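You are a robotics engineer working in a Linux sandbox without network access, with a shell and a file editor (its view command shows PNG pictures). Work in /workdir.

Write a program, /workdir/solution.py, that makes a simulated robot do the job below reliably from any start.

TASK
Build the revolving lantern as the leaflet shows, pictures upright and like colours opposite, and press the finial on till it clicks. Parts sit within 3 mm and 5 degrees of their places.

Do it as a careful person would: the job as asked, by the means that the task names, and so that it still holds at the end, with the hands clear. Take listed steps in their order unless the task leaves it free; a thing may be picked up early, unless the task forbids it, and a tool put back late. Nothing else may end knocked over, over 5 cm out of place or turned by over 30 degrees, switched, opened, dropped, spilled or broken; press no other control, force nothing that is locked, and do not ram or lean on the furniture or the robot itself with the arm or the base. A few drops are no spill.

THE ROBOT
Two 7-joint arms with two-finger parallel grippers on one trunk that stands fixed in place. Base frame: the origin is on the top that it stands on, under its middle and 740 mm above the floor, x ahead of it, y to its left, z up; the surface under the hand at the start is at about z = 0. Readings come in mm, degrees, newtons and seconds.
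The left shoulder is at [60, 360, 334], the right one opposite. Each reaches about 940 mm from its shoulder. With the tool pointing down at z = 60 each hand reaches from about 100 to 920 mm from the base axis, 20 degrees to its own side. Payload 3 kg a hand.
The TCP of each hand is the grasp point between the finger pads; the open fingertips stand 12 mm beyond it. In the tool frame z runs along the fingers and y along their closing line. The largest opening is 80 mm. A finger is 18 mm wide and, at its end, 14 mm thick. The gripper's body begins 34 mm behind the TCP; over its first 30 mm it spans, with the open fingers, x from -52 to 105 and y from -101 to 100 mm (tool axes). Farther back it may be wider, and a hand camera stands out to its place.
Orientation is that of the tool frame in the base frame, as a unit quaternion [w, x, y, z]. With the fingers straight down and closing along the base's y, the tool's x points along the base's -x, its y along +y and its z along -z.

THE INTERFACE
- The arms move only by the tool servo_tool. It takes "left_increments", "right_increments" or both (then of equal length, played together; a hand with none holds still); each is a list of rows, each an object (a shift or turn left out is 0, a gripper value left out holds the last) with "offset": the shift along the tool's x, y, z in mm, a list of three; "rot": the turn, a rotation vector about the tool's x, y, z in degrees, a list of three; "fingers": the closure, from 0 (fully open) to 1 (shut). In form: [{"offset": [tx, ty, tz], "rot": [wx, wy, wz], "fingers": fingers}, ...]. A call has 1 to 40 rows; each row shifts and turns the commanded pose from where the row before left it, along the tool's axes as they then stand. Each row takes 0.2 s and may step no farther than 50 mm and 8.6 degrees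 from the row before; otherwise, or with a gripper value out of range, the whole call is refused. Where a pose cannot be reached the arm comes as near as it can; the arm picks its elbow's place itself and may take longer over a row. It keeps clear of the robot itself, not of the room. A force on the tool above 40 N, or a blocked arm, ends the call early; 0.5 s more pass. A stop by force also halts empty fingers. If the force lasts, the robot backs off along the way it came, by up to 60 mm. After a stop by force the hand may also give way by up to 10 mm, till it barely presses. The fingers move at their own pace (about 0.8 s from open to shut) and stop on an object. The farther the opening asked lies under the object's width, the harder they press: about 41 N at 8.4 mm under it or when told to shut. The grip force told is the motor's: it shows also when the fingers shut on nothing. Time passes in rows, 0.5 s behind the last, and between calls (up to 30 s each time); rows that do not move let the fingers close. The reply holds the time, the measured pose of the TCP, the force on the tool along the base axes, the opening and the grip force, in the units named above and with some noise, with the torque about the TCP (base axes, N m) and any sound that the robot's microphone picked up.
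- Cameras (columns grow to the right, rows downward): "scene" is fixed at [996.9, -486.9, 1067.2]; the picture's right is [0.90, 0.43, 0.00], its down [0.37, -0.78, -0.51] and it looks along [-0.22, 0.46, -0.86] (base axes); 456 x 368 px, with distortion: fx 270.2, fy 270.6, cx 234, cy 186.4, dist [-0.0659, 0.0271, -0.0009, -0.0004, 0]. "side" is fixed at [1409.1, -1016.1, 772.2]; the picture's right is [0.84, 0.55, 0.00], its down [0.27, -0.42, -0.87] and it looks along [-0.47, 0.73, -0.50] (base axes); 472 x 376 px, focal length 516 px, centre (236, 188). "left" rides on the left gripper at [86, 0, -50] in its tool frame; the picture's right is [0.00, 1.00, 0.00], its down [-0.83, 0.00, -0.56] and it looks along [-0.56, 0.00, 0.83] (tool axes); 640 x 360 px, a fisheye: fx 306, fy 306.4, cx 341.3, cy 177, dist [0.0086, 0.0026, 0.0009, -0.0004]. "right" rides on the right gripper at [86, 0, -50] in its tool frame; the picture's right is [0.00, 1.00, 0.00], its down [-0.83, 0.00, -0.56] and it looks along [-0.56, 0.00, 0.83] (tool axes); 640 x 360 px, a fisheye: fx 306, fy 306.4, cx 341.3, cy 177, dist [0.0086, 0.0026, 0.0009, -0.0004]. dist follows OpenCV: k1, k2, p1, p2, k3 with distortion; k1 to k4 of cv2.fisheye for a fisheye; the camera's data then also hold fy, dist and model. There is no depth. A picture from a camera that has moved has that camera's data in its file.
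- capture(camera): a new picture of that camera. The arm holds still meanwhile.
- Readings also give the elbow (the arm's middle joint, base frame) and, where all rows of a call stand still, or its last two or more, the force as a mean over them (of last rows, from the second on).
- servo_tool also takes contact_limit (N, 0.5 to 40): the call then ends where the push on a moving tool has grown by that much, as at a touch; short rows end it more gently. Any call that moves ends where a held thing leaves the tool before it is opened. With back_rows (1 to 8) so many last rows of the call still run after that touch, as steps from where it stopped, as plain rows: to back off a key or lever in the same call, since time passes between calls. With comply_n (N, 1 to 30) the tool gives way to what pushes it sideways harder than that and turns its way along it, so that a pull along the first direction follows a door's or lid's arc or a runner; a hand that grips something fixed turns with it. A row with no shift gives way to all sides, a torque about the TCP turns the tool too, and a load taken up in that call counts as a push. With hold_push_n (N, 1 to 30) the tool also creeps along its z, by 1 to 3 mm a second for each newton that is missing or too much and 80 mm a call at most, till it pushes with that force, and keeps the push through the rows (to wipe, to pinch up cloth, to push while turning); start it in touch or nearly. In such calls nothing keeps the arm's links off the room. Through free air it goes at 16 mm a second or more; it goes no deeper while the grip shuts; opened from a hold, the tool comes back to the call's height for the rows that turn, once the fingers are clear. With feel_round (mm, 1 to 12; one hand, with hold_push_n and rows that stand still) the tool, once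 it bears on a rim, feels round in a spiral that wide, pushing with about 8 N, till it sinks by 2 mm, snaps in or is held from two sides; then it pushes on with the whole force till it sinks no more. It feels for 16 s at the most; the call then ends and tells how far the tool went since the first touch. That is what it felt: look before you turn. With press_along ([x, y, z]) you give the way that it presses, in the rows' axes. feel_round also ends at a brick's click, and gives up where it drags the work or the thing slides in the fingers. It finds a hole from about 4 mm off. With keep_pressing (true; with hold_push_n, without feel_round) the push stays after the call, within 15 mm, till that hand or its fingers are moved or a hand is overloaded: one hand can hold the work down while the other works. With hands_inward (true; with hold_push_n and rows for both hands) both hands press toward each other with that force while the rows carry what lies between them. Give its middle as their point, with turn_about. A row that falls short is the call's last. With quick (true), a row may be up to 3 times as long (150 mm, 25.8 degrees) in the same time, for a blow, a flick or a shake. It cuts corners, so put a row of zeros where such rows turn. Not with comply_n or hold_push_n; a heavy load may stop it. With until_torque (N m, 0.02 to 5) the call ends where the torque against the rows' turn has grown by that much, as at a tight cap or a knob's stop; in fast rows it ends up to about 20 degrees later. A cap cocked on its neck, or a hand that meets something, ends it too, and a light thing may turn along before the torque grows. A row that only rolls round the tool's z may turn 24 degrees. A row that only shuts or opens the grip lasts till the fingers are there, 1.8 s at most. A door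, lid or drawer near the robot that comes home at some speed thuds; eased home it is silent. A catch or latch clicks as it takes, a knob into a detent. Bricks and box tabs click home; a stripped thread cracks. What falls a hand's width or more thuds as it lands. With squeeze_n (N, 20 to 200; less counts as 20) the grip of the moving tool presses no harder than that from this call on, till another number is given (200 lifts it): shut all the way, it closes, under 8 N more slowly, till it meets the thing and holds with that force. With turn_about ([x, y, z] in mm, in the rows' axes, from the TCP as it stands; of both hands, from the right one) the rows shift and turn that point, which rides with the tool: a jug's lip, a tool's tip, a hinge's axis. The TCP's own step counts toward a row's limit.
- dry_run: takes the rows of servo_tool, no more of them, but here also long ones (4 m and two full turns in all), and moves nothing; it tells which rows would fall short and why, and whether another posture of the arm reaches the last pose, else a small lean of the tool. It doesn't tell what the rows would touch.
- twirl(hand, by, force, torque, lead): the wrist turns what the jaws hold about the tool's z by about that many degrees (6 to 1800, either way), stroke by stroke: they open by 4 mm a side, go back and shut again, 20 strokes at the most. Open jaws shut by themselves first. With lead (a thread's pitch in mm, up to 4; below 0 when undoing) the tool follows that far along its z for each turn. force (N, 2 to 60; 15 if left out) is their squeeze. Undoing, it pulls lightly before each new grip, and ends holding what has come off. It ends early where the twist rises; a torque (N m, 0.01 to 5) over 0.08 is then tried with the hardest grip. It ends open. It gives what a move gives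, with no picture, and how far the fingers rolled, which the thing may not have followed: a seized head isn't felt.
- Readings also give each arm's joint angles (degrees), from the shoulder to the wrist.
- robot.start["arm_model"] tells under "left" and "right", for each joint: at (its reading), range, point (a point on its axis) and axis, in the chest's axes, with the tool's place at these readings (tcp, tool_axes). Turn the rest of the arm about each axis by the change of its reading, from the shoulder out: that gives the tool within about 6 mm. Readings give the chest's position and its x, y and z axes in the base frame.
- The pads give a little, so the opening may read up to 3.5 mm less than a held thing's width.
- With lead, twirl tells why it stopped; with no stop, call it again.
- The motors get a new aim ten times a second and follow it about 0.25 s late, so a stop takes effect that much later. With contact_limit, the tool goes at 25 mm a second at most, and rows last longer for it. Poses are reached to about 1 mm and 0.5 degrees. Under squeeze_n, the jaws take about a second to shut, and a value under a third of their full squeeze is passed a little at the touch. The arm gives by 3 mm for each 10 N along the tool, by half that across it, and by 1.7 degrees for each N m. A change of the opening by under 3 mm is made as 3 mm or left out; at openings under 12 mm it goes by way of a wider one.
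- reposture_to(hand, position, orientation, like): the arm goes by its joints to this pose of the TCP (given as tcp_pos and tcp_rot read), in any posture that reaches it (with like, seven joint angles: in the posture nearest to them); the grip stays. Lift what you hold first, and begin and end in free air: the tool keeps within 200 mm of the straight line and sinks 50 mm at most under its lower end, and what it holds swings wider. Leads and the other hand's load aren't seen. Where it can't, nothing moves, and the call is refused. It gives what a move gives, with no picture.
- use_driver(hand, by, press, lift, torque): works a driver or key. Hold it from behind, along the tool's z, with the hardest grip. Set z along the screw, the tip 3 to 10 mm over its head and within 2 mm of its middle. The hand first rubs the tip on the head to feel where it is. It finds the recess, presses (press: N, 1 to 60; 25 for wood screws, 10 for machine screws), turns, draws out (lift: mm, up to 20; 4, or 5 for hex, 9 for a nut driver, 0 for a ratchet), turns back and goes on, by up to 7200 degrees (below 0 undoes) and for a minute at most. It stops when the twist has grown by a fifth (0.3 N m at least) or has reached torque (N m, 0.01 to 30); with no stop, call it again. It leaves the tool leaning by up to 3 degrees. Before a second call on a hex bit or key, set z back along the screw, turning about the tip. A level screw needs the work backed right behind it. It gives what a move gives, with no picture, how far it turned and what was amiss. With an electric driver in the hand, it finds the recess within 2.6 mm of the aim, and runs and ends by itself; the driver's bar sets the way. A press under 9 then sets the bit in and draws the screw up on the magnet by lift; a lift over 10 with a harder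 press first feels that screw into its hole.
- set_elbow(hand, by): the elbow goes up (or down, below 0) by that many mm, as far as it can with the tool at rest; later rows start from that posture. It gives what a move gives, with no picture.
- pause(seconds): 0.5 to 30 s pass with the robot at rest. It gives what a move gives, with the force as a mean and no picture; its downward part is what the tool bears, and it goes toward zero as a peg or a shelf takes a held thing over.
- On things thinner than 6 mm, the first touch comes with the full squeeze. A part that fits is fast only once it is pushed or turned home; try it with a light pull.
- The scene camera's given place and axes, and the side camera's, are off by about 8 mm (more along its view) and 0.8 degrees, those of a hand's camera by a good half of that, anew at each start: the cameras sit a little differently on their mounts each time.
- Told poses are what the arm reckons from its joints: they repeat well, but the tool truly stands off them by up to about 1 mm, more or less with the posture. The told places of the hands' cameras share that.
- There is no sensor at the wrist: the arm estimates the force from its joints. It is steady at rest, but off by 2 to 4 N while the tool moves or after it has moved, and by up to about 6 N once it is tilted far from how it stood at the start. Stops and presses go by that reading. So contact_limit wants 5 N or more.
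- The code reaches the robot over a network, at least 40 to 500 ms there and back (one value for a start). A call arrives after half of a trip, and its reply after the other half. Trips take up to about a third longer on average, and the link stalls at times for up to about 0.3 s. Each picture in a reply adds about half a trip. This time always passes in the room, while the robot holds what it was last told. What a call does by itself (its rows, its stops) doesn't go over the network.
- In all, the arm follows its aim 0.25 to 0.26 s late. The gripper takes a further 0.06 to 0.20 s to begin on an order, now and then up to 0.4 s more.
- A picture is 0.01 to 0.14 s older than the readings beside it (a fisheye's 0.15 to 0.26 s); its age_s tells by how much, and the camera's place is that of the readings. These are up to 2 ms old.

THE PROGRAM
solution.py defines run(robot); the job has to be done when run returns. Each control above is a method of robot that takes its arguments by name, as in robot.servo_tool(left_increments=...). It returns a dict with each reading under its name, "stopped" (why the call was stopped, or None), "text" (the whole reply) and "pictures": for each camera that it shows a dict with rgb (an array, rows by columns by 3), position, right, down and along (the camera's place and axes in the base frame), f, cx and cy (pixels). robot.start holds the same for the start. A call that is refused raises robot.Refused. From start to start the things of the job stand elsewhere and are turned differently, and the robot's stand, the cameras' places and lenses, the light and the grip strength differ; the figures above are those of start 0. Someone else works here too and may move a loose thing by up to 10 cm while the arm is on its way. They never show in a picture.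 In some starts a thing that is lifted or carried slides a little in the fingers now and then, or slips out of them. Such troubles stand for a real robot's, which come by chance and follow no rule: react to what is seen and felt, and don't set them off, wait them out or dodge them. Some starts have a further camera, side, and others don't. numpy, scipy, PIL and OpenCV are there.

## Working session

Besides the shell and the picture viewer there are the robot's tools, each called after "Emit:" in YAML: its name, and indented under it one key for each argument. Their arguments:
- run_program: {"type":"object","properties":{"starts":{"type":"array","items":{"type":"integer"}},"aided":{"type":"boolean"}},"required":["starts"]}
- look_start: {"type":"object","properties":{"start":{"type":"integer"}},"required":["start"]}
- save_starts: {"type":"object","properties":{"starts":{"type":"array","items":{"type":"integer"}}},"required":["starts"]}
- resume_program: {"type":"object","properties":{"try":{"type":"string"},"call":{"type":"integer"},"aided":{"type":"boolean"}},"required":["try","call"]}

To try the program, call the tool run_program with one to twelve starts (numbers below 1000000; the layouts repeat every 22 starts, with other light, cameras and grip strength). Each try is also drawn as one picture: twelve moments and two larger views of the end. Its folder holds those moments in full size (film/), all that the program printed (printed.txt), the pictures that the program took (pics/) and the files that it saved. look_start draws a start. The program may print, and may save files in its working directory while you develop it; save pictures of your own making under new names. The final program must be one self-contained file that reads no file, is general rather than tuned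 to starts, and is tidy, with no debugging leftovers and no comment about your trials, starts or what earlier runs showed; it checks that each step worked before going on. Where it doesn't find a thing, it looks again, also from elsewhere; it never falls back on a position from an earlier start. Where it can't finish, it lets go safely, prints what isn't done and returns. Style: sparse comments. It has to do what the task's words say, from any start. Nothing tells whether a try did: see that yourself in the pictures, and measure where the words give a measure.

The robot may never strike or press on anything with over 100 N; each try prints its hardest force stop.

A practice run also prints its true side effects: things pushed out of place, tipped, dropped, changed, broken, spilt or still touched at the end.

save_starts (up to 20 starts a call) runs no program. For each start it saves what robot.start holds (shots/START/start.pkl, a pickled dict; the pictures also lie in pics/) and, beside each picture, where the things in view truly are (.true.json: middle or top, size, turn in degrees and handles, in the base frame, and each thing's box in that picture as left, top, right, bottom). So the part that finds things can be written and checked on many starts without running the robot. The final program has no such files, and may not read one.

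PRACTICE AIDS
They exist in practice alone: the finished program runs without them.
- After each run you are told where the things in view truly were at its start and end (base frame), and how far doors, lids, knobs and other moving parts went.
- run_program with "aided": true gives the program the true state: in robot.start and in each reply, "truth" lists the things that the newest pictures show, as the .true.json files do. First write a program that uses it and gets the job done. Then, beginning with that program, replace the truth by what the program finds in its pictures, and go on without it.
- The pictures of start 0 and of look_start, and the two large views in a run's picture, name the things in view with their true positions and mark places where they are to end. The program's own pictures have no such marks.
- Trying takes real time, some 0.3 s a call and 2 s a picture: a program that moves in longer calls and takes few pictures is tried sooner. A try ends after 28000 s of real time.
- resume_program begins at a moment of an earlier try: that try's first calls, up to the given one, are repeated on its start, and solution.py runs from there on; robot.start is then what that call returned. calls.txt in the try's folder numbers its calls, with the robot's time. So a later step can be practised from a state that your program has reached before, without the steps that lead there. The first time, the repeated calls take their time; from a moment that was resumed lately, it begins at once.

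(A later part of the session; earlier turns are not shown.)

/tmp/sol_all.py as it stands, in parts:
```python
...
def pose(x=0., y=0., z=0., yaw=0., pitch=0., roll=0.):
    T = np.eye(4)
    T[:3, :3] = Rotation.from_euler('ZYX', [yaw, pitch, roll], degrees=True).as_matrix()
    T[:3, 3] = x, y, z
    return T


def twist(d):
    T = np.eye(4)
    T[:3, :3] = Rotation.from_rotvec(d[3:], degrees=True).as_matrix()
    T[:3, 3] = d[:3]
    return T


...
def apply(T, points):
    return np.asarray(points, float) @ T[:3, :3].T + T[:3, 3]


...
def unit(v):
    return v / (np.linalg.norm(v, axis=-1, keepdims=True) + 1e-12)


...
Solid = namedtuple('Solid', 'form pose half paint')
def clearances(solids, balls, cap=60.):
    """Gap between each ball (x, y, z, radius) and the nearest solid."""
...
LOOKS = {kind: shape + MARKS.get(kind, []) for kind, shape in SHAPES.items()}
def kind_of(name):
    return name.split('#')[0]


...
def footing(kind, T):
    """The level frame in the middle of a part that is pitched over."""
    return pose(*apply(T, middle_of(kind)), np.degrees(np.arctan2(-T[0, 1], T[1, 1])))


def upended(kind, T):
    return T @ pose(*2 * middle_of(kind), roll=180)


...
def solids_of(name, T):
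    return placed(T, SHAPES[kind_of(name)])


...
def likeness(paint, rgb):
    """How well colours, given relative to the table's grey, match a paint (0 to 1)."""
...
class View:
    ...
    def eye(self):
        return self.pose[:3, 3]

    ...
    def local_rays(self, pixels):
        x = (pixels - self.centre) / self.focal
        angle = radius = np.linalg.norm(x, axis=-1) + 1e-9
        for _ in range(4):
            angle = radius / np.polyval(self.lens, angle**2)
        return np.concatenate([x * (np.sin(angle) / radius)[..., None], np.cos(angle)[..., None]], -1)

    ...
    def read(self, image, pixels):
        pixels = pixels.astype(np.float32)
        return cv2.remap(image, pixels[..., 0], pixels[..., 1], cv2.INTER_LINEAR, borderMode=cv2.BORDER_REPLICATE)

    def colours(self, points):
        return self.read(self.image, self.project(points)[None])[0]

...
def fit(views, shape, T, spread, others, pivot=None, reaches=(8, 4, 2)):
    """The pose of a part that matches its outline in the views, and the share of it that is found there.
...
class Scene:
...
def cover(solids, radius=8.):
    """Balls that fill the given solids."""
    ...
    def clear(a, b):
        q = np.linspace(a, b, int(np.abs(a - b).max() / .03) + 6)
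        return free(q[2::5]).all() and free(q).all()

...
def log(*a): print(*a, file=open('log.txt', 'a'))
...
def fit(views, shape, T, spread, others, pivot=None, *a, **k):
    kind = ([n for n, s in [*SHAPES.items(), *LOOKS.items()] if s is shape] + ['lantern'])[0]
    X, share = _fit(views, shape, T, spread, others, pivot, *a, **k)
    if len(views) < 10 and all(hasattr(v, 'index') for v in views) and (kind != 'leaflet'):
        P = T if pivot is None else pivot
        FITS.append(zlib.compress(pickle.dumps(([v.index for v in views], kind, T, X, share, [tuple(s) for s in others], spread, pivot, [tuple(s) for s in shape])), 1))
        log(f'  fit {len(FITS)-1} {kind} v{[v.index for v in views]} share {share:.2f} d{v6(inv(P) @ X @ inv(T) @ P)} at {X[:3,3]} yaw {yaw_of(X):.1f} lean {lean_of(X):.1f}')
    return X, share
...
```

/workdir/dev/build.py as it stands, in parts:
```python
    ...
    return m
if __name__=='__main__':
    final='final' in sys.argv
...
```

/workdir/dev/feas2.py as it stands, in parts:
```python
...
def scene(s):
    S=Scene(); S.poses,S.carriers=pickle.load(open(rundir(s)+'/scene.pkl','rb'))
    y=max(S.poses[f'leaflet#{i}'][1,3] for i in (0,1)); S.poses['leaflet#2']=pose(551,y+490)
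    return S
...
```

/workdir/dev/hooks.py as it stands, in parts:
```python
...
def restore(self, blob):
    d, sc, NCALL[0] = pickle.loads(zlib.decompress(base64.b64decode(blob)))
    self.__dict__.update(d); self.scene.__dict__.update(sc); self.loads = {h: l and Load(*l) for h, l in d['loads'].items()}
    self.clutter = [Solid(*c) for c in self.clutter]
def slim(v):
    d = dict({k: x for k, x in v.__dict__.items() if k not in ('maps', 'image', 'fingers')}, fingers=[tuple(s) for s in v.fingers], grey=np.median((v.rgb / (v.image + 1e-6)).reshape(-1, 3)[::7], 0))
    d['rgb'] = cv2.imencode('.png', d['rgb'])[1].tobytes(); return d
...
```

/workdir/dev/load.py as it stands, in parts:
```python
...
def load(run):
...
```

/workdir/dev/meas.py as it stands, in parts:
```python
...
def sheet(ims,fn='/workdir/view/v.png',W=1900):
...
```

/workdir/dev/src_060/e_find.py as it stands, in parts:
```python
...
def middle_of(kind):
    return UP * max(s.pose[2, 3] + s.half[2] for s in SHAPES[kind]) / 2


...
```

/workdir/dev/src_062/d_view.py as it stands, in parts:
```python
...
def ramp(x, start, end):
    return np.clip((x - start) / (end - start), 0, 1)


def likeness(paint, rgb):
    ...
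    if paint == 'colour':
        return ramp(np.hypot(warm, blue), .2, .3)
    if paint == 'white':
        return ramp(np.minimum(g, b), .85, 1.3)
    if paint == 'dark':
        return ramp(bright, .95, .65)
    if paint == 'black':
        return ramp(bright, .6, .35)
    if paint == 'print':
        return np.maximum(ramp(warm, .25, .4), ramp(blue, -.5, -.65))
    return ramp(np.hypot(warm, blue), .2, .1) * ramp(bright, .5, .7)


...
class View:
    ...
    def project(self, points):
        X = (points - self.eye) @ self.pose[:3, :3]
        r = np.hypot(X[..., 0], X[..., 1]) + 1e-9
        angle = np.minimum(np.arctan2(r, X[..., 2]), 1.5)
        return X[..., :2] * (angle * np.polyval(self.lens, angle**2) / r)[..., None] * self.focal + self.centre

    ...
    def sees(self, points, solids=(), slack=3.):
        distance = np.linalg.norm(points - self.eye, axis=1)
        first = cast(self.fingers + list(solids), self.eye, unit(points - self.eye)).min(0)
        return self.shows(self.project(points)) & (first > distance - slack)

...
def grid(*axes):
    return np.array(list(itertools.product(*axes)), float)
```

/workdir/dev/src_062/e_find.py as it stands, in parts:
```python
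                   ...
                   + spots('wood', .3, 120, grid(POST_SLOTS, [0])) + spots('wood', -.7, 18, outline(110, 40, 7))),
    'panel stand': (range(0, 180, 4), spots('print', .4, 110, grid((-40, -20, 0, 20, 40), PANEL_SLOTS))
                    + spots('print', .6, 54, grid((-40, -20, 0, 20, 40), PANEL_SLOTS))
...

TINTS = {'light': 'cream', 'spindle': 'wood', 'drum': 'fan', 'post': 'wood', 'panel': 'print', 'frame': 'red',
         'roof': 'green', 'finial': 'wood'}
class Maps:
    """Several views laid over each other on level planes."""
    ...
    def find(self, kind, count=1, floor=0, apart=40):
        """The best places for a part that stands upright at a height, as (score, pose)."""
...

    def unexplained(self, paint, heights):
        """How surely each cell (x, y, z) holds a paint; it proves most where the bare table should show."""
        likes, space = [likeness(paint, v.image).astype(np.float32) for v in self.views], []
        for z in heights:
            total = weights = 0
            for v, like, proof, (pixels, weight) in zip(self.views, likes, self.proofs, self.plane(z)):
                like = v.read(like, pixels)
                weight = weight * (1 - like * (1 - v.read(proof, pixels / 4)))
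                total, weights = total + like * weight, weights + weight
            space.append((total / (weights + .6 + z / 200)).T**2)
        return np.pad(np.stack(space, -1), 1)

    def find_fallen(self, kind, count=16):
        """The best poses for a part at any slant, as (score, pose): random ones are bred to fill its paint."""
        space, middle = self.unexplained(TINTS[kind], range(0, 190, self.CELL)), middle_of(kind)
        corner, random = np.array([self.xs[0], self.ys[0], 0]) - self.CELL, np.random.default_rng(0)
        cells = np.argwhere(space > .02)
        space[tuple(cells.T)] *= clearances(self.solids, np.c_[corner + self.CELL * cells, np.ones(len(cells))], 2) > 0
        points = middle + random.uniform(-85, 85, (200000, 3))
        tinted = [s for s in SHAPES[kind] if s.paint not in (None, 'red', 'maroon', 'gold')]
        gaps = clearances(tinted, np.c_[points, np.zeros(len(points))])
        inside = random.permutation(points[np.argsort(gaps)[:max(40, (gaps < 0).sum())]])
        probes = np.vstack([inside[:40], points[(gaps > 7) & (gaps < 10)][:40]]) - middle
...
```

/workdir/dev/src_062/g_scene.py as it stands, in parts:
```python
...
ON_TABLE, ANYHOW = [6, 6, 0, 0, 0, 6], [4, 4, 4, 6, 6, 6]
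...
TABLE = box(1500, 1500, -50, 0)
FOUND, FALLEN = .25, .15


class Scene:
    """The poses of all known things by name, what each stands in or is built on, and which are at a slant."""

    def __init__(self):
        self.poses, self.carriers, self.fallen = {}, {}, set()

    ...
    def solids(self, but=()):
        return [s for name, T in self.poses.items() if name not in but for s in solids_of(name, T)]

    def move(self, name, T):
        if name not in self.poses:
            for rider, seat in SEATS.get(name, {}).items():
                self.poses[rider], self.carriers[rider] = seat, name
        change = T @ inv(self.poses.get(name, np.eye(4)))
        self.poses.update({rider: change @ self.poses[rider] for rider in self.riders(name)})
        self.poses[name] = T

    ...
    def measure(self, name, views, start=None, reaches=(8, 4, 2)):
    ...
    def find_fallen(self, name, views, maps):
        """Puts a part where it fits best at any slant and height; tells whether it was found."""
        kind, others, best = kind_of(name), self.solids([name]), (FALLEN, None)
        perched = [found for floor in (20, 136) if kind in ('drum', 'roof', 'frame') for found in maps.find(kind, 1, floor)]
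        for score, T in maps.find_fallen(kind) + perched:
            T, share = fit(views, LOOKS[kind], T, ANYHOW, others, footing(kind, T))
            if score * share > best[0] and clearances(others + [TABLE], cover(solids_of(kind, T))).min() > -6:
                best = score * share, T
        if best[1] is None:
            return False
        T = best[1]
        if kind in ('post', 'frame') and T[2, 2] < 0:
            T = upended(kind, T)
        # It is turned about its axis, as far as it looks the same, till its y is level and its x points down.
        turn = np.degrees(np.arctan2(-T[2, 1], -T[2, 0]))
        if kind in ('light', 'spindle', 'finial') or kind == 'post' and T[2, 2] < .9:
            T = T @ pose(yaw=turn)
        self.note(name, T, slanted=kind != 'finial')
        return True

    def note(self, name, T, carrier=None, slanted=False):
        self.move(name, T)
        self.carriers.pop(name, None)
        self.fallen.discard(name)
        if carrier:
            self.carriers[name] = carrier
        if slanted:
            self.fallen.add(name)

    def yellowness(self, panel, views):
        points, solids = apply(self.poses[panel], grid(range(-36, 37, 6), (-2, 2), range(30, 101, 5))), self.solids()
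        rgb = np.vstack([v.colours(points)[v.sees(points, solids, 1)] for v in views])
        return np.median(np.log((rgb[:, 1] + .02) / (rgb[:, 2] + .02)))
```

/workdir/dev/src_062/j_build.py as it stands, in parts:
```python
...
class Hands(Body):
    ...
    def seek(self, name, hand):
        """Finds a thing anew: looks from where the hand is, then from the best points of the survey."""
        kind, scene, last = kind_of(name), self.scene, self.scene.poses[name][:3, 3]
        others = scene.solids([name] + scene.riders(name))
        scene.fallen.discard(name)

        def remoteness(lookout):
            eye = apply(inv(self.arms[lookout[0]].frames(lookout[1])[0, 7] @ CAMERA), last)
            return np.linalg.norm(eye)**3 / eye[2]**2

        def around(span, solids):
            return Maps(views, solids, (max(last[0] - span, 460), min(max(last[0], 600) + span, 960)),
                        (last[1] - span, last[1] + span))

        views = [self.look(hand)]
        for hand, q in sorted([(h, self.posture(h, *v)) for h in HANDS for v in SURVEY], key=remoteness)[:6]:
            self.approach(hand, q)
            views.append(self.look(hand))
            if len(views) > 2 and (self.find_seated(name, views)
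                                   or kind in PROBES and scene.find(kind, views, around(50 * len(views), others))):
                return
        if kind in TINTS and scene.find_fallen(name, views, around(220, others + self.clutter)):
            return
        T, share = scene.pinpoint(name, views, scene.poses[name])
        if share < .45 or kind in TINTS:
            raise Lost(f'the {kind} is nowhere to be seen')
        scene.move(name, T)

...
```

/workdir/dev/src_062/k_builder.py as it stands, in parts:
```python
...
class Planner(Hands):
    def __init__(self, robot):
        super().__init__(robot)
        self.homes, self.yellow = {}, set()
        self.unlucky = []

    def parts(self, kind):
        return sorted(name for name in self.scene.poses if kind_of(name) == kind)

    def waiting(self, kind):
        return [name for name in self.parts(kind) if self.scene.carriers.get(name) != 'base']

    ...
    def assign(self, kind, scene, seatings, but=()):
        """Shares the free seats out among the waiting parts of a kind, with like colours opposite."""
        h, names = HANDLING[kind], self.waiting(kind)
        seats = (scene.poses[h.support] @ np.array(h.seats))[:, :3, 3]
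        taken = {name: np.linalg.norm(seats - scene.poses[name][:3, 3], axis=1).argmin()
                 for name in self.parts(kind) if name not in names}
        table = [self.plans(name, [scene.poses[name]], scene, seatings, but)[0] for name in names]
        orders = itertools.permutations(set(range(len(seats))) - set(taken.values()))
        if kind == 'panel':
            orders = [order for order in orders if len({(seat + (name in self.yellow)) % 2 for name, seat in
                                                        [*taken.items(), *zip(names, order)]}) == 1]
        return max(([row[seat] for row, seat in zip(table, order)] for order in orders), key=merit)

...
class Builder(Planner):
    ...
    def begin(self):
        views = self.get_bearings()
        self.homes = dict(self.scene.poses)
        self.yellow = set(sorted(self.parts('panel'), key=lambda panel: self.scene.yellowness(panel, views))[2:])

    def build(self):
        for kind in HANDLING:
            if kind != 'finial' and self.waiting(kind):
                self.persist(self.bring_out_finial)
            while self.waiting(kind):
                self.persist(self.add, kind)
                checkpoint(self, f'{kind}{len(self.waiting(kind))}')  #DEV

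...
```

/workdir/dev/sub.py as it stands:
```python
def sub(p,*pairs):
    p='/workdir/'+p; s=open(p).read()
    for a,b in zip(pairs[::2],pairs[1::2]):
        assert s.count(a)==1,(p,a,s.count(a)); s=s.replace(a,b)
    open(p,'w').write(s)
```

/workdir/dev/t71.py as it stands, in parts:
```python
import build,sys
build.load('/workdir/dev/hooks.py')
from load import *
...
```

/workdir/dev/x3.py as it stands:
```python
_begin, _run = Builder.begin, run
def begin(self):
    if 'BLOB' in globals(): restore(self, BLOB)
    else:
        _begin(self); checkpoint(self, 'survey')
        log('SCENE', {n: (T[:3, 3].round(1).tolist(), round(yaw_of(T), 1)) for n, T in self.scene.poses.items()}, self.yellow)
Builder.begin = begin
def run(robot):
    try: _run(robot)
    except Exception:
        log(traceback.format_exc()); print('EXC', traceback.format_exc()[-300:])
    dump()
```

```bash
cd /workdir/dev; cat sub.py; cat > p1.py <<'E'
from sub import sub
sub('src/d_view.py', """    if paint == 'print':
""", """    if paint == 'pink':
        return ramp(warm, .2, .3) * ramp(warm, .75, .6) * ramp(blue, -.16, .06) * ramp(bright, .55, .75)
    if paint == 'yellow':
        return ramp(blue, -.48, -.62) * ramp(warm, .6, .45) * ramp(warm, -.15, -.05) * ramp(bright, .55, .75)
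    if paint == 'print':
""")
sub('src/e_find.py', "'panel': 'print', 'frame'", "'panel': 'pink', 'frame'",
 "def find_fallen(self, kind, count=16):", "def find_fallen(self, kind, tint, count=16):", "self.unexplained(TINTS[kind], ", "self.unexplained(tint, ")
sub('src/g_scene.py', "self.poses, self.carriers, self.fallen = {}, {}, set()", "self.poses, self.carriers, self.fallen, self.yellow = {}, {}, set(), set()",
 "maps.find_fallen(kind) + perched", "maps.find_fallen(kind, 'yellow' if name in self.yellow else TINTS[kind]) + perched")
sub('src/k_builder.py', """        self.homes, self.yellow = {}, set()
        self.unlucky = []
""", """        self.homes, self.unlucky = {}, []
""", "(name in self.yellow)", "(name in self.scene.yellow)", "        self.yellow = set(sorted(self.parts('panel'), key=lambda panel: self.scene.yellowness(panel, views))[2:])",
"        self.scene.yellow = set(sorted(self.parts('panel'), key=lambda panel: self.scene.yellowness(panel, views))[2:])")
sub('dev/hooks.py', "}, self.yellow)", "}, self.scene.yellow)", "    self.clutter = [Solid(*c) for c in self.clutter]\n", "    self.clutter = [Solid(*c) for c in self.clutter]\n    if 'yellow' in d: self.scene.yellow = d['yellow']\n")
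E
PYTHONPATH=. python p1.py
cat > t72.py <<'E'
import build,sys
build.load('/workdir/dev/hooks.py')
from load import *
import sol,time,glob
from meas import sheet
sol.log=lambda *a: None; sol.fit=sol._fit
def state(r,tag):
    d,sc,n=pickle.load(open(f'/workdir/runs/{r}/cp_{tag}.pkl','rb')); s=Scene(); s.__dict__.update(sc); s.yellow=d.get('yellow') or s.yellow; return s,[Solid(*c) for c in d['clutter']]
def panel_cases():
    for r in sorted(glob.glob('/workdir/runs/056_*')):
        r=r.split('/')[-1]; V,F=load(r); y=state(r,'survey')[0].yellow
        for d in pickle.load(open(f'/workdir/runs/{r}/drops.pkl','rb')):
            if kind_of(d['name'])!='panel': continue
            sc=Scene(); sc.poses=dict(d['poses']); sc.carriers=dict(d['carriers']); sc.yellow=y
            for n in list(sc.poses):
                if n.endswith('x'): sc.poses[n.replace('#x','').replace('#','#9')]=sc.poses.pop(n)
            yield r,d['name'],sc,[Solid(*x) for x in d['clutter']],[V[i] for i in d['views']],d['last'],[t['centre'] for t in d['truth']]
    for r,tag,name,vs,last,tr,stand in (('063_start131','post0','panel#3',range(110,117),(737,150,200),(723,68,44),(798.74,394.07,85.2)),('063_start134','panel2','panel#2',range(103,110),(670,-41,170),(630,102,5),(805.75,335.9,120.9)),
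          ('063_start136','panel3','panel#3',range(88,95),(742,330,70),(749,298,68),None),('064_start2','survey','panel#1',range(13,20),(520,-140,2),(518,-146,2),None)):
        sc,cl=state(r,tag); V,F=load(r); sc.carriers.pop(name); sc.poses.pop(name)
        if stand: sc.move('panel stand',pose(*stand[:2],0,stand[2]))
        yield r,name,sc,cl,[V[i] for i in vs],np.array(last,float),[tr]
def overlay(v,T,S):
    im=np.ascontiguousarray(v.rgb[:,:,::-1]); im=cv2.resize(im,None,fx=2,fy=2)
    c=apply(T,[(-48,0,0),(48,0,0),(48,0,109),(-48,0,109),(-48,0,0)])
    for k,(a,b) in enumerate(zip(c,c[1:])): cv2.polylines(im,[np.rint(v.project(np.linspace(a,b,9))*2+.5).astype(np.int32)],False,(255,0,0) if k==2 else (0,255,0),1,cv2.LINE_AA)
    m=np.rint(v.project(c[:4].mean(0))*2).astype(int); x,y=np.clip(m-130,0,[1020,460])
    return cv2.resize(np.ascontiguousarray(im[y:y+260,x:x+260][::-1,::-1]),(200,200),interpolation=cv2.INTER_AREA)
if __name__=='__main__':
    ims=[]
    for i,(r,name,sc,cl,views,last,tr) in enumerate(panel_cases()):
        t=time.time(); sc.poses[name]=pose(*last); others=sc.solids([name])
        maps=Maps(views,others+cl,(max(last[0]-220,460),min(max(last[0],600)+220,960)),(last[1]-220,last[1]+220))
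        ok=sc.find_fallen(name,views,maps); T=sc.poses[name]; c=apply(T,middle_of('panel'))
        print(i,r,name,name in sc.yellow,ok,c.round(),'err %.1f'%min(np.linalg.norm(c-x) for x in tr),'normal z %.2f up %.2f'%(abs(T[2,1]),T[2,2]),'share %.2f'%sc.measure(name,views)[1],'%.0fs'%(time.time()-t),flush=True)
        P=apply(T,grid((-40,0,40),[0],(10,55,100)))
        for v in sorted(views,key=lambda v:-v.sees(P,others).mean()*abs(unit(c-v.eye)@T[:3,1])/np.linalg.norm(c-v.eye))[:2]:
            im=overlay(v,T,others); cv2.putText(im,str(i),(3,14),0,.5,(255,0,0),2); ims.append(im)
    sheet(ims,W=1600)
E
python t72.py
```

```text
def sub(p,*pairs):
    p='/workdir/'+p; s=open(p).read()
    for a,b in zip(pairs[::2],pairs[1::2]):
        assert s.count(a)==1,(p,a,s.count(a)); s=s.replace(a,b)
    open(p,'w').write(s)Traceback (most recent call last):
  File "/workdir/dev/p1.py", line 18, in <module>
    sub('dev/hooks.py', "}, self.yellow)", "}, self.scene.yellow)", "    self.clutter = [Solid(*c) for c in self.clutter]\n", "    self.clutter = [Solid(*c) for c in self.clutter]\n    if 'yellow' in d: self.scene.yellow = d['yellow']\n")
    ~~~^^^^^^^^^^^^^^^^^^^^^^^^^^^^^^^^^^^^^^^^^^^^^^^^^^^^^^^^^^^^^^^^^^^^^^^^^^^^^^^^^^^^^^^^^^^^^^^^^^^^^^^^^^^^^^^^^^^^^^^^^^^^^^^^^^^^^^^^^^^^^^^^^^^^^^^^^^^^^^^^^^^^^^^^^^^^^^^^^^^^^^^^^^^^^^^^^^^^^^^^^^^^^^^^^^^^^^^^^^^^^^^^^^^^^^^
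  File "/workdir/dev/sub.py", line 4, in sub
    assert s.count(a)==1,(p,a,s.count(a)); s=s.replace(a,b)
           ^^^^^^^^^^^^^
AssertionError: ('/workdir/dev/hooks.py', '}, self.yellow)', 0)
Traceback (most recent call last):
  File "/workdir/dev/t72.py", line 31, in <module>
    for i,(r,name,sc,cl,views,last,tr) in enumerate(panel_cases()):
                                          ~~~~~~~~~^^^^^^^^^^^^^^^
  File "/workdir/dev/t72.py", line 11, in panel_cases
    r=r.split('/')[-1]; V,F=load(r); y=state(r,'survey')[0].yellow
                                       ~~~~~^^^^^^^^^^^^
  File "/workdir/dev/t72.py", line 8, in state
    d,sc,n=pickle.load(open(f'/workdir/runs/{r}/cp_{tag}.pkl','rb')); s=Scene(); s.__dict__.update(sc); s.yellow=d.get('yellow') or s.yellow; return s,[Solid(*c) for c in d['clutter']]
                       ~~~~^^^^^^^^^^^^^^^^^^^^^^^^^^^^^^^^^^^^^^^^
FileNotFoundError: [Errno 2] No such file or directory: '/workdir/runs/056_start1/cp_survey.pkl'
```

View /workdir/view/v.png

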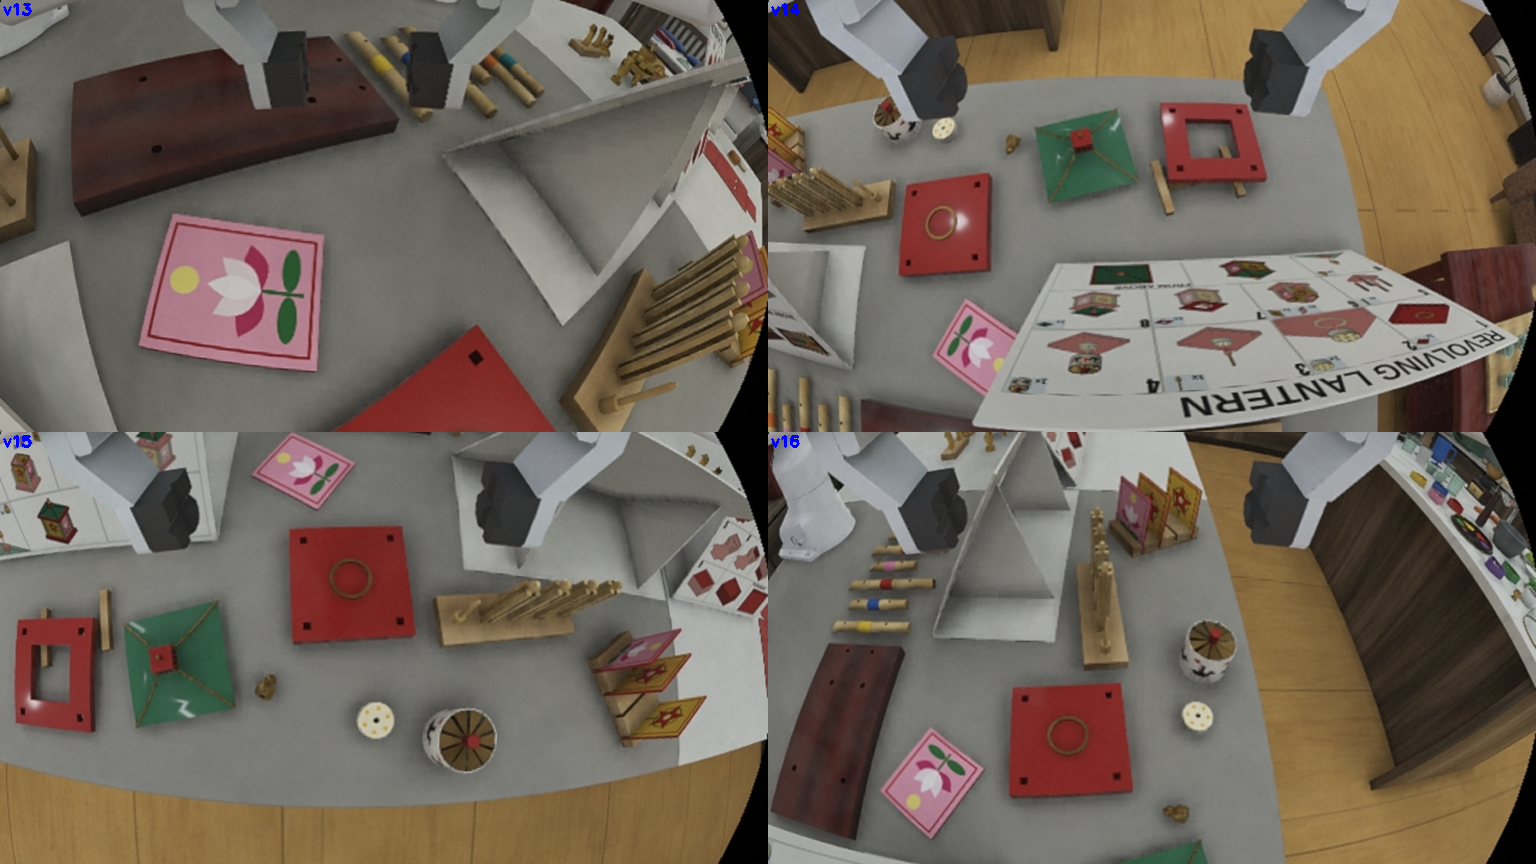

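```bash
cd /workdir/dev; cat hooks.py | grep -n "yellow\|self.clutter = " ; grep -n yellow x3.py; ls ../runs/056_start1 | head -20; python - <<'E'
import pickle,glob
for r in sorted(glob.glob('/workdir/runs/056_*')):
    for d in pickle.load(open(r+'/drops.pkl','rb')):
        if 'panel' in d['name']: print(r[-8:],d['name'],[t['name'] for t in d['truth']])
E
```

```text
44:    self.clutter = [Solid(*c) for c in self.clutter]
6:        log('SCENE', {n: (T[:3, 3].round(1).tolist(), round(yaw_of(T), 1)) for n, T in self.scene.poses.items()}, self.yellow)
calls.txt
drops.pkl
film
film.png
fits.pkl
log.txt
pics
printed.txt
solution.py
text.txt
6_start1 panel#3 ['pink lantern panel']
6_start1 panel#2 ['yellow lantern panel']
6_start1 panel#1 ['pink lantern panel', 'yellow lantern panel', 'pink lantern panel']
6_start1 panel#0 ['yellow lantern panel', 'yellow lantern panel', 'pink lantern panel']
_start11 panel#2 ['yellow lantern panel']
_start15 panel#2 ['yellow lantern panel']
_start15 panel#1 ['pink lantern panel', 'yellow lantern panel']
_start15 panel#3 ['pink lantern panel']
_start15 panel#0 ['yellow lantern panel']
6_start9 panel#0 ['yellow lantern panel']
6_start9 panel#1 ['pink lantern panel']
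```

```bash
cd /workdir/dev; sed -i 's/}, self.yellow)/}, self.scene.yellow)/' x3.py; sed -i "44a\\    if 'yellow' in d: self.scene.yellow = d['yellow']" hooks.py; sed -i "s/y=state(r,'survey')\[0\].yellow/y={'panel#0','panel#2'}/" t72.py; python t72.py
```

```text
0 056_start1 panel#3 False False [774. 138. 201.] err 186.7 normal z 0.00 up 1.00 share 0.05 11s
1 056_start1 panel#2 True False [790.  90. 219.] err 157.5 normal z 0.00 up 1.00 share 0.03 11s
2 056_start1 panel#1 False False [780.  61. 218.] err 192.2 normal z 0.00 up 1.00 share 0.02 12s
3 056_start1 panel#0 True True [846. 335.  18.] err 0.7 normal z 0.96 up -0.26 share 0.92 11s
4 056_start11 panel#2 True True [766. 121.  15.] err 1.6 normal z 0.95 up 0.00 share 0.88 13s
5 056_start15 panel#2 True True [657. -54.  52.] err 1.3 normal z 0.26 up -0.96 share 0.71 12s
6 056_start15 panel#1 False True [657.   3.   5.] err 1.2 normal z 1.00 up 0.01 share 0.72 11s
7 056_start15 panel#3 False True [ 510. -182.   11.] err 1.6 normal z 0.98 up -0.04 share 0.81 11s
8 056_start15 panel#0 True True [865. 120.   0.] err 1.6 normal z 1.00 up -0.00 share 0.88 11s
9 056_start9 panel#0 True False [760.  51. 231.] err 219.8 normal z 0.00 up 1.00 share 0.05 11s
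10 056_start9 panel#1 False False [763. 217. 198.] err 195.6 normal z 0.00 up 1.00 share 0.05 10s
11 063_start131 panel#3 False False [737. 150. 254.] err 226.3 normal z 0.00 up 1.00 share 0.04 12s
12 063_start134 panel#2 True True [628. 103.   5.] err 2.1 normal z 1.00 up -0.01 share 0.81 10s
13 063_start136 panel#3 False False [742. 330. 124.] err 65.3 normal z 0.00 up 1.00 share 0.03 9sTraceback (most recent call last):
  File "/workdir/dev/t72.py", line 31, in <module>
    for i,(r,name,sc,cl,views,last,tr) in enumerate(panel_cases()):
                                          ~~~~~~~~~^^^^^^^^^^^^^^^
  File "/workdir/dev/t72.py", line 20, in panel_cases
    sc,cl=state(r,tag); V,F=load(r); sc.carriers.pop(name); sc.poses.pop(name)
          ~~~~~^^^^^^^
  File "/workdir/dev/t72.py", line 8, in state
    d,sc,n=pickle.load(open(f'/workdir/runs/{r}/cp_{tag}.pkl','rb')); s=Scene(); s.__dict__.update(sc); s.yellow=d.get('yellow') or s.yellow; return s,[Solid(*c) for c in d['clutter']]
                       ~~~~^^^^^^^^^^^^^^^^^^^^^^^^^^^^^^^^^^^^^^^^
FileNotFoundError: [Errno 2] No such file or directory: '/workdir/runs/064_start2/cp_survey.pkl'
```

View /workdir/view/v.png

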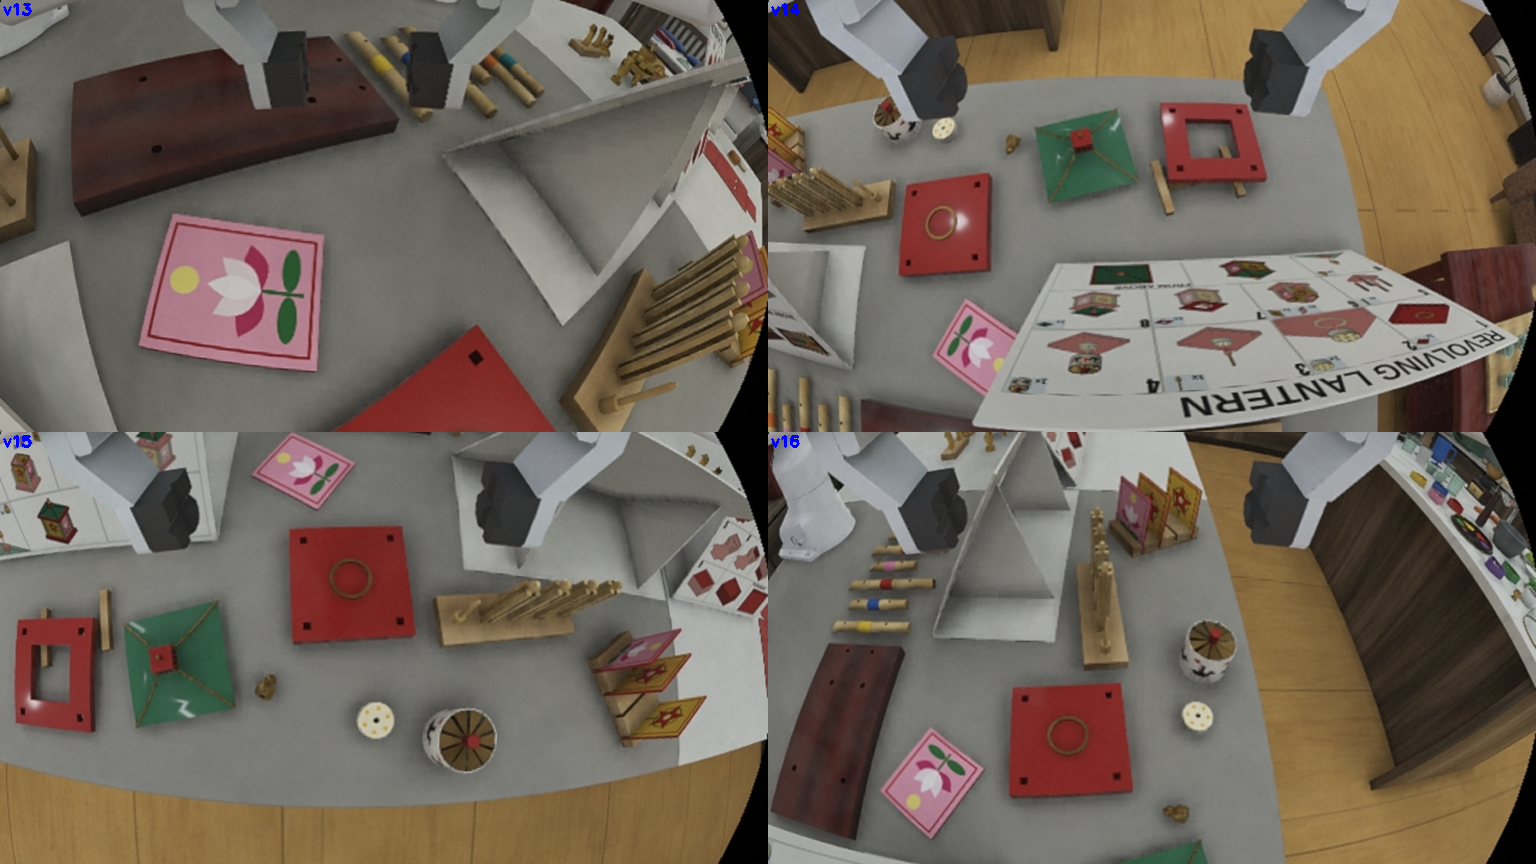

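```bash
cd /workdir/dev; python -c "import cv2; print(cv2.__version__)"; cat > p2.py <<'E'
from sub import sub
sub('src/e_find.py', "    def unexplained(self, paint, heights):", '''    def find_panels(self, tint):
        """Poses of panels that would show as the largest patches of a tint, as (score, pose)."""
        corners = np.array([(-48, 0, 0), (48, 0, 0), (48, 109, 0), (-48, 109, 0)], float)
        for v in self.views:
            mask = cv2.morphologyEx(np.uint8(likeness(tint, v.image) > .5), cv2.MORPH_CLOSE, np.ones((7, 7)))
            for patch in sorted(cv2.findContours(mask, cv2.RETR_EXTERNAL, cv2.CHAIN_APPROX_NONE)[0], key=cv2.contourArea)[-2:]:
                rays = v.local_rays(patch[:, 0])
                hull = cv2.convexHull(np.float32(rays[:, :2] / rays[:, 2:]))
                quad = next(q for slack in np.geomspace(.005, 9, 60) if len(q := cv2.approxPolyDP(hull, slack, True)) < 5)
                for turn in range(2 * (len(quad) == 4 and cv2.contourArea(patch) > 600)):
                    _, turns, shifts, _ = cv2.solvePnPGeneric(corners, np.roll(quad, turn, 0), np.eye(3), None,
                                                              flags=cv2.SOLVEPNP_IPPE)
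                    for r, t in zip(turns, shifts):
                        yield .5, v.pose @ twist(np.r_[t[:, 0], np.degrees(r[:, 0])]) @ pose(roll=-90)

    def unexplained(self, paint, heights):''')
sub('src/g_scene.py', """        perched = [found for floor in (20, 136) if kind in ('drum', 'roof', 'frame') for found in maps.find(kind, 1, floor)]
        for score, T in maps.find_fallen(kind, 'yellow' if name in self.yellow else TINTS[kind]) + perched:
            T, share = fit(views, LOOKS[kind], T, ANYHOW, others, footing(kind, T))
""", """        tint = 'yellow' if name in self.yellow else TINTS[kind]
        guesses = maps.find_fallen(kind, tint) + list(maps.find_panels(tint) if kind == 'panel' else ())
        guesses += [found for floor in (20, 136) if kind in ('drum', 'roof', 'frame') for found in maps.find(kind, 1, floor)]
        for score, T in guesses:
            T, share = fit(views, LOOKS[kind], T, ANYHOW, others, footing(kind, T))
            if kind == 'panel': log('   G', round(score, 2), round(share, 2), apply(T, middle_of(kind)), clearances(others + [TABLE], cover(solids_of(kind, T))).min())  #DEV
""")
E
PYTHONPATH=. python p2.py
python - <<'E'
s=open('t72.py').read()
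s=s.replace("('064_start2','survey',","('064_start2','laid',").replace("sc,cl=state(r,tag);","sc,cl=state(*(('063_start134','survey') if tag=='laid' else (r,tag)));")
s=s.replace("sol.log=lambda *a: None;","LOG=[]; sol.log=lambda *a: LOG.append(a);").replace("        P=apply(T,grid((-40","        if not ok or min(np.linalg.norm(c-x) for x in tr)>5: print('   ',*sorted(LOG,key=lambda a:-a[2])[:3],sep='\\n    ')\n        LOG.clear(); P=apply(T,grid((-40")
open('t72.py','w').write(s)
E
python t72.py
```

```text
4.12.0
0 056_start1 panel#3 False True [794.  97.  20.] err 1.5 normal z 1.00 up -0.01 share 0.71 19s
1 056_start1 panel#2 True False [790.  90. 219.] err 157.5 normal z 0.00 up 1.00 share 0.03 14s
   
    ('   G', 0.5, 0.62, array([766.36,  68.96,  64.58]), np.float32(-6.3916497))
    ('   G', 0.5, 0.62, array([766.38,  68.95,  64.58]), np.float32(-6.360253))
    ('   G', 0.5, 0.62, array([766.39,  68.93,  64.62]), np.float32(-6.34165))
2 056_start1 panel#1 False True [837. 131.  18.] err 0.7 normal z 0.97 up 0.09 share 0.68 21s
3 056_start1 panel#0 True True [846. 335.  18.] err 0.7 normal z 0.96 up -0.26 share 0.92 25s
4 056_start11 panel#2 True True [766. 121.  15.] err 1.6 normal z 0.95 up 0.00 share 0.88 22s
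5 056_start15 panel#2 True True [657. -54.  52.] err 1.3 normal z 0.26 up -0.96 share 0.71 16s
6 056_start15 panel#1 False True [657.   3.   5.] err 1.4 normal z 1.00 up -0.01 share 0.72 20s
7 056_start15 panel#3 False True [ 510. -182.   11.] err 2.2 normal z 0.98 up -0.03 share 0.81 26s
8 056_start15 panel#0 True True [865. 120.   0.] err 1.6 normal z 1.00 up -0.00 share 0.88 20s
9 056_start9 panel#0 True True [764. 111.  21.] err 1.0 normal z 1.00 up -0.02 share 0.79 20s
10 056_start9 panel#1 False True [827. 216.  12.] err 1.2 normal z 0.99 up -0.17 share 0.74 24s
11 063_start131 panel#3 False True [ 789. -273.   80.] err 349.7 normal z 0.69 up 0.40 share 0.35 23s
   
    ('   G', 0.5, 0.85, array([822.83, 391.82,  60.88]), np.float32(-15.041487))
    ('   G', np.float64(0.22), 0.76, array([722.31,  68.04,  41.6 ]), np.float32(-9.45231))
    ('   G', 0.5, 0.76, array([722.55,  68.24,  42.12]), np.float32(-9.384668))
12 063_start134 panel#2 True True [628. 104.   4.] err 2.6 normal z 1.00 up 0.01 share 0.81 19s
13 063_start136 panel#3 False True [816. 350.  69.] err 85.1 normal z 0.04 up 0.00 share 0.52 25s
   
    ('   G', 0.5, 0.93, array([816.9 , 342.96,  62.61]), np.float32(-16.258698))
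    ('   G', np.float64(0.11), 0.84, array([749.  , 297.43,  67.84]), np.float32(-15.904768))
    ('   G', np.float64(0.1), 0.84, array([749.01, 297.47,  67.68]), np.float32(-15.79577))
14 064_start2 panel#1 False True [ 518. -146.    1.] err 1.0 normal z 1.00 up 0.00 share 0.88 25s
```

View /workdir/view/v.png

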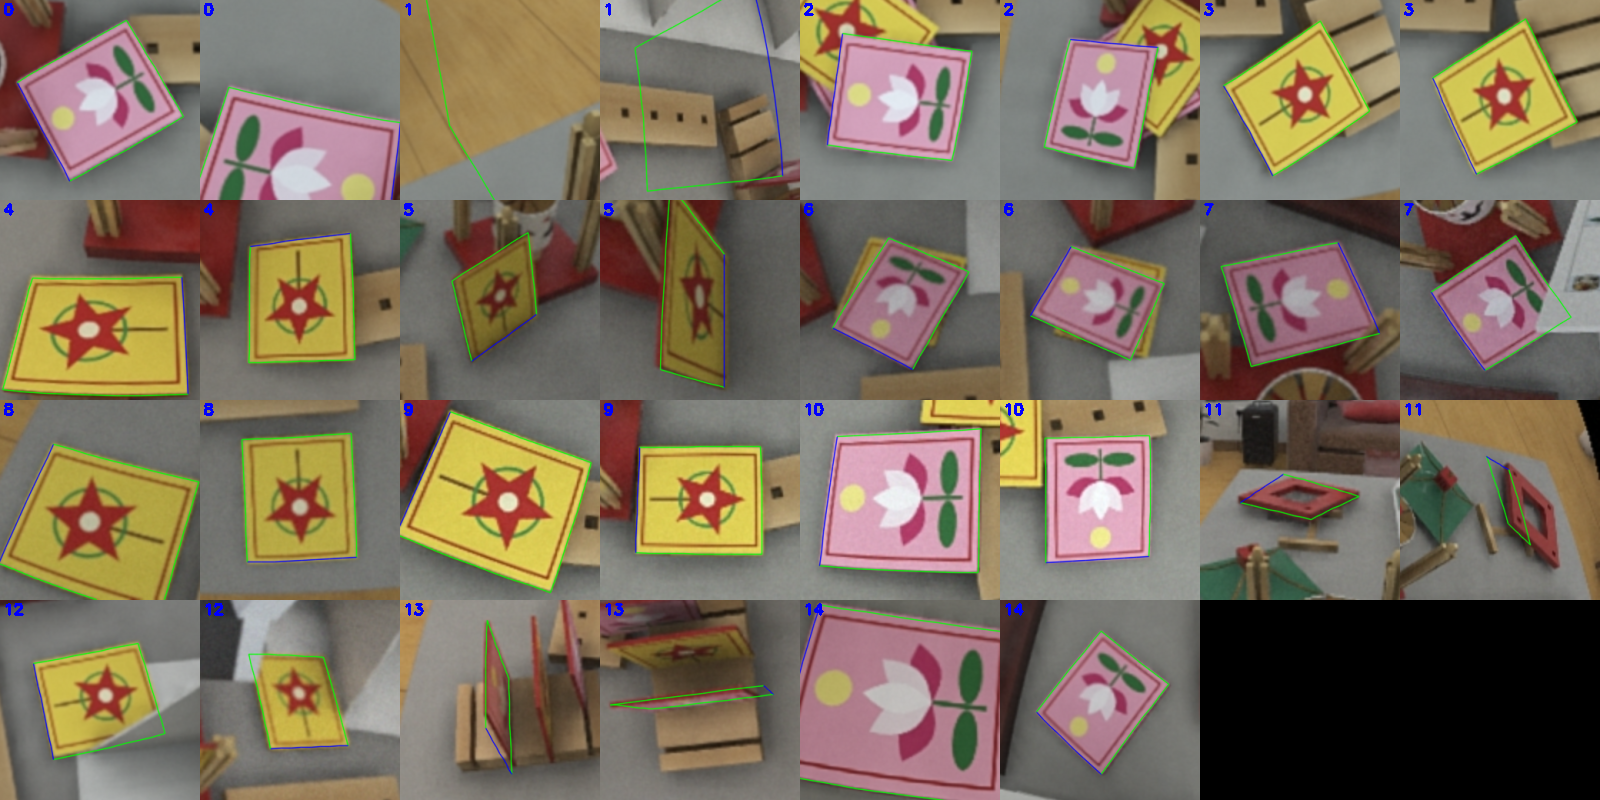

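```bash
cd /workdir/dev; cat > p3.py <<'E'
from sub import sub
sub('src/e_find.py', """        \"\"\"Poses of panels that would show as the largest patches of a tint, as (score, pose).\"\"\"""", """        \"\"\"Poses of panels that would show as the largest patches of a tint.\"\"\"""",
 "yield .5, v.pose", "yield v.pose")
sub('src/g_scene.py', """        tint = 'yellow' if name in self.yellow else TINTS[kind]
        guesses = maps.find_fallen(kind, tint) + list(maps.find_panels(tint) if kind == 'panel' else ())
        guesses += [found for floor in (20, 136) if kind in ('drum', 'roof', 'frame') for found in maps.find(kind, 1, floor)]
        for score, T in guesses:
""", """        perched = [found for floor in (20, 136) if kind in ('drum', 'roof', 'frame') for found in maps.find(kind, 1, floor)]
        for score, T in maps.find_fallen(kind, TINTS[kind]) + perched:
""", """            if kind == 'panel': log('   G', round(score, 2), round(share, 2), apply(T, middle_of(kind)), clearances(others + [TABLE], cover(solids_of(kind, T))).min())  #DEV
""", "", "    def note(self, name, T, carrier=None, slanted=False):", '''    def find_panel(self, name, views, maps):
        """The same for a panel; its picture tells which edge is the top."""
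        tint, others, middle = 'yellow' if name in self.yellow else 'pink', self.solids([name]), middle_of('panel')
        known = [apply(T, middle) for other, T in self.poses.items() if kind_of(other) == 'panel' and other != name]
        guesses = [*maps.find_panels(tint), *(T for _, T in maps.find_fallen('panel', tint, 6))]
        found = [fit(views, LOOKS['panel'], T, ANYHOW, others, footing('panel', T)) for T in guesses]
        found = [(share, T) for T, share in found if share > .5 and apply(T, middle)[2] > -4
                 and all(np.linalg.norm(apply(T, middle) - other) > 18 for other in known)]
        if not found:
            return False
        T, (paint, marks) = max(found, key=lambda f: f[0])[1], PICTURES[tint]

        def shown(T):
            points = apply(T, marks)
            likes = np.concatenate([likeness(paint, v.colours(points))[v.sees(points, others)] for v in views])
            return (likes.sum() + .3) / (len(likes) + 1)

        log('   PICTURE', round(shown(T), 2), round(shown(upended('panel', T)), 2), max(f[0] for f in found))  #DEV
        self.note(name, max(T, upended('panel', T), key=shown), slanted=True)
        return True

    def note(self, name, T, carrier=None, slanted=False):''',
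"FOUND, FALLEN = .25, .15\n", """FOUND, FALLEN = .25, .15
# Spots that show a paint when a panel is upright: the lotus's leaves, the star's upper points.
PICTURES = {'pink': ('green', grid((-24, -18, -12, 12, 18, 24), [0], (19, 22))),
            'yellow': ('red', np.array([(0, 0, 78), (0, 0, 83), (-14, 0, 70), (14, 0, 70), (-19, 0, 72), (19, 0, 72)]))}
""")
sub('src/j_build.py', "        if kind in TINTS and scene.find_fallen(name, views, around(220, others + self.clutter)):",
"""        find = scene.find_panel if kind == 'panel' else scene.find_fallen
        if kind in TINTS and find(name, views, around(220, others + self.clutter)):""")
sub('dev/t72.py', "sc.find_fallen(name", "sc.find_panel(name", "if not ok or min(np.linalg.norm(c-x) for x in tr)>5: print('   ',*sorted(LOG,key=lambda a:-a[2])[:3],sep='\\n    ')", "print(LOG)")
E
PYTHONPATH=. python p3.py; python t72.py; cd ..; python dev/build.py dev/hooks.py dev/x11.py
```

```text
0 056_start1 panel#3 False True [794.  97.  20.] err 1.5 normal z 1.00 up -0.01 share 0.71 19s
[('   PICTURE', np.float32(0.95), np.float32(0.01), 0.6961821605972599)]
1 056_start1 panel#2 True True [766.  69.  65.] err 1.4 normal z 0.64 up 0.77 share 0.63 10s
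[('   PICTURE', np.float32(0.28), np.float32(0.1), 0.621633805882966)]
2 056_start1 panel#1 False True [837. 131.  18.] err 0.7 normal z 0.97 up 0.09 share 0.68 13s
[('   PICTURE', np.float32(0.8), np.float32(0.0), 0.6830626658785319)]
3 056_start1 panel#0 True True [846. 335.  18.] err 0.7 normal z 0.96 up 0.26 share 0.87 21s
[('   PICTURE', np.float32(0.01), np.float32(0.24), 0.9146582025390915)]
4 056_start11 panel#2 True True [766. 121.  15.] err 1.6 normal z 0.95 up -0.00 share 0.88 18s
[('   PICTURE', np.float32(0.01), np.float32(0.32), 0.8822996886029175)]
5 056_start15 panel#2 True True [657. -54.  51.] err 2.2 normal z 0.27 up -0.96 share 0.71 11s
[('   PICTURE', np.float32(0.07), np.float32(0.01), 0.7200574575715659)]
6 056_start15 panel#1 False True [657.   3.   5.] err 1.2 normal z 1.00 up -0.01 share 0.72 14s
[('   PICTURE', np.float32(0.01), np.float32(0.99), 0.7211955631361463)]
7 056_start15 panel#3 False True [ 510. -182.   11.] err 2.2 normal z 0.98 up -0.03 share 0.81 17s
[('   PICTURE', np.float32(0.88), np.float32(0.01), 0.8135995700006671)]
8 056_start15 panel#0 True True [865. 120.   1.] err 1.6 normal z 1.00 up -0.00 share 0.88 15s
[('   PICTURE', np.float32(0.01), np.float32(0.27), 0.8939204384586851)]
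9 056_start9 panel#0 True True [764. 111.  21.] err 1.0 normal z 1.00 up 0.02 share 0.79 18s
[('   PICTURE', np.float32(0.01), np.float32(0.41), 0.811507499262527)]
10 056_start9 panel#1 False True [827. 216.  12.] err 1.2 normal z 0.99 up -0.17 share 0.74 19s
[('   PICTURE', np.float32(0.91), np.float32(0.0), 0.7356934628262704)]
11 063_start131 panel#3 False True [722.  68.  42.] err 2.5 normal z 0.68 up 0.73 share 0.76 23s
[('   PICTURE', np.float32(0.86), np.float32(0.01), 0.7644684757383293)]
12 063_start134 panel#2 True True [628. 103.   5.] err 2.1 normal z 1.00 up -0.01 share 0.81 19s
[('   PICTURE', np.float32(0.12), np.float32(0.01), 0.8232464053884221)]
13 063_start136 panel#3 False True [749. 297.  68.] err 0.6 normal z 0.09 up -0.99 share 0.85 21s
[('   PICTURE', np.float32(0.0), np.float32(0.0), 0.8428863438427497)]
14 064_start2 panel#1 False True [ 518. -146.    2.] err 0.7 normal z 1.00 up 0.00 share 0.88 19s
[('   PICTURE', np.float32(0.9), np.float32(0.0), 0.8841597959555332)]
```

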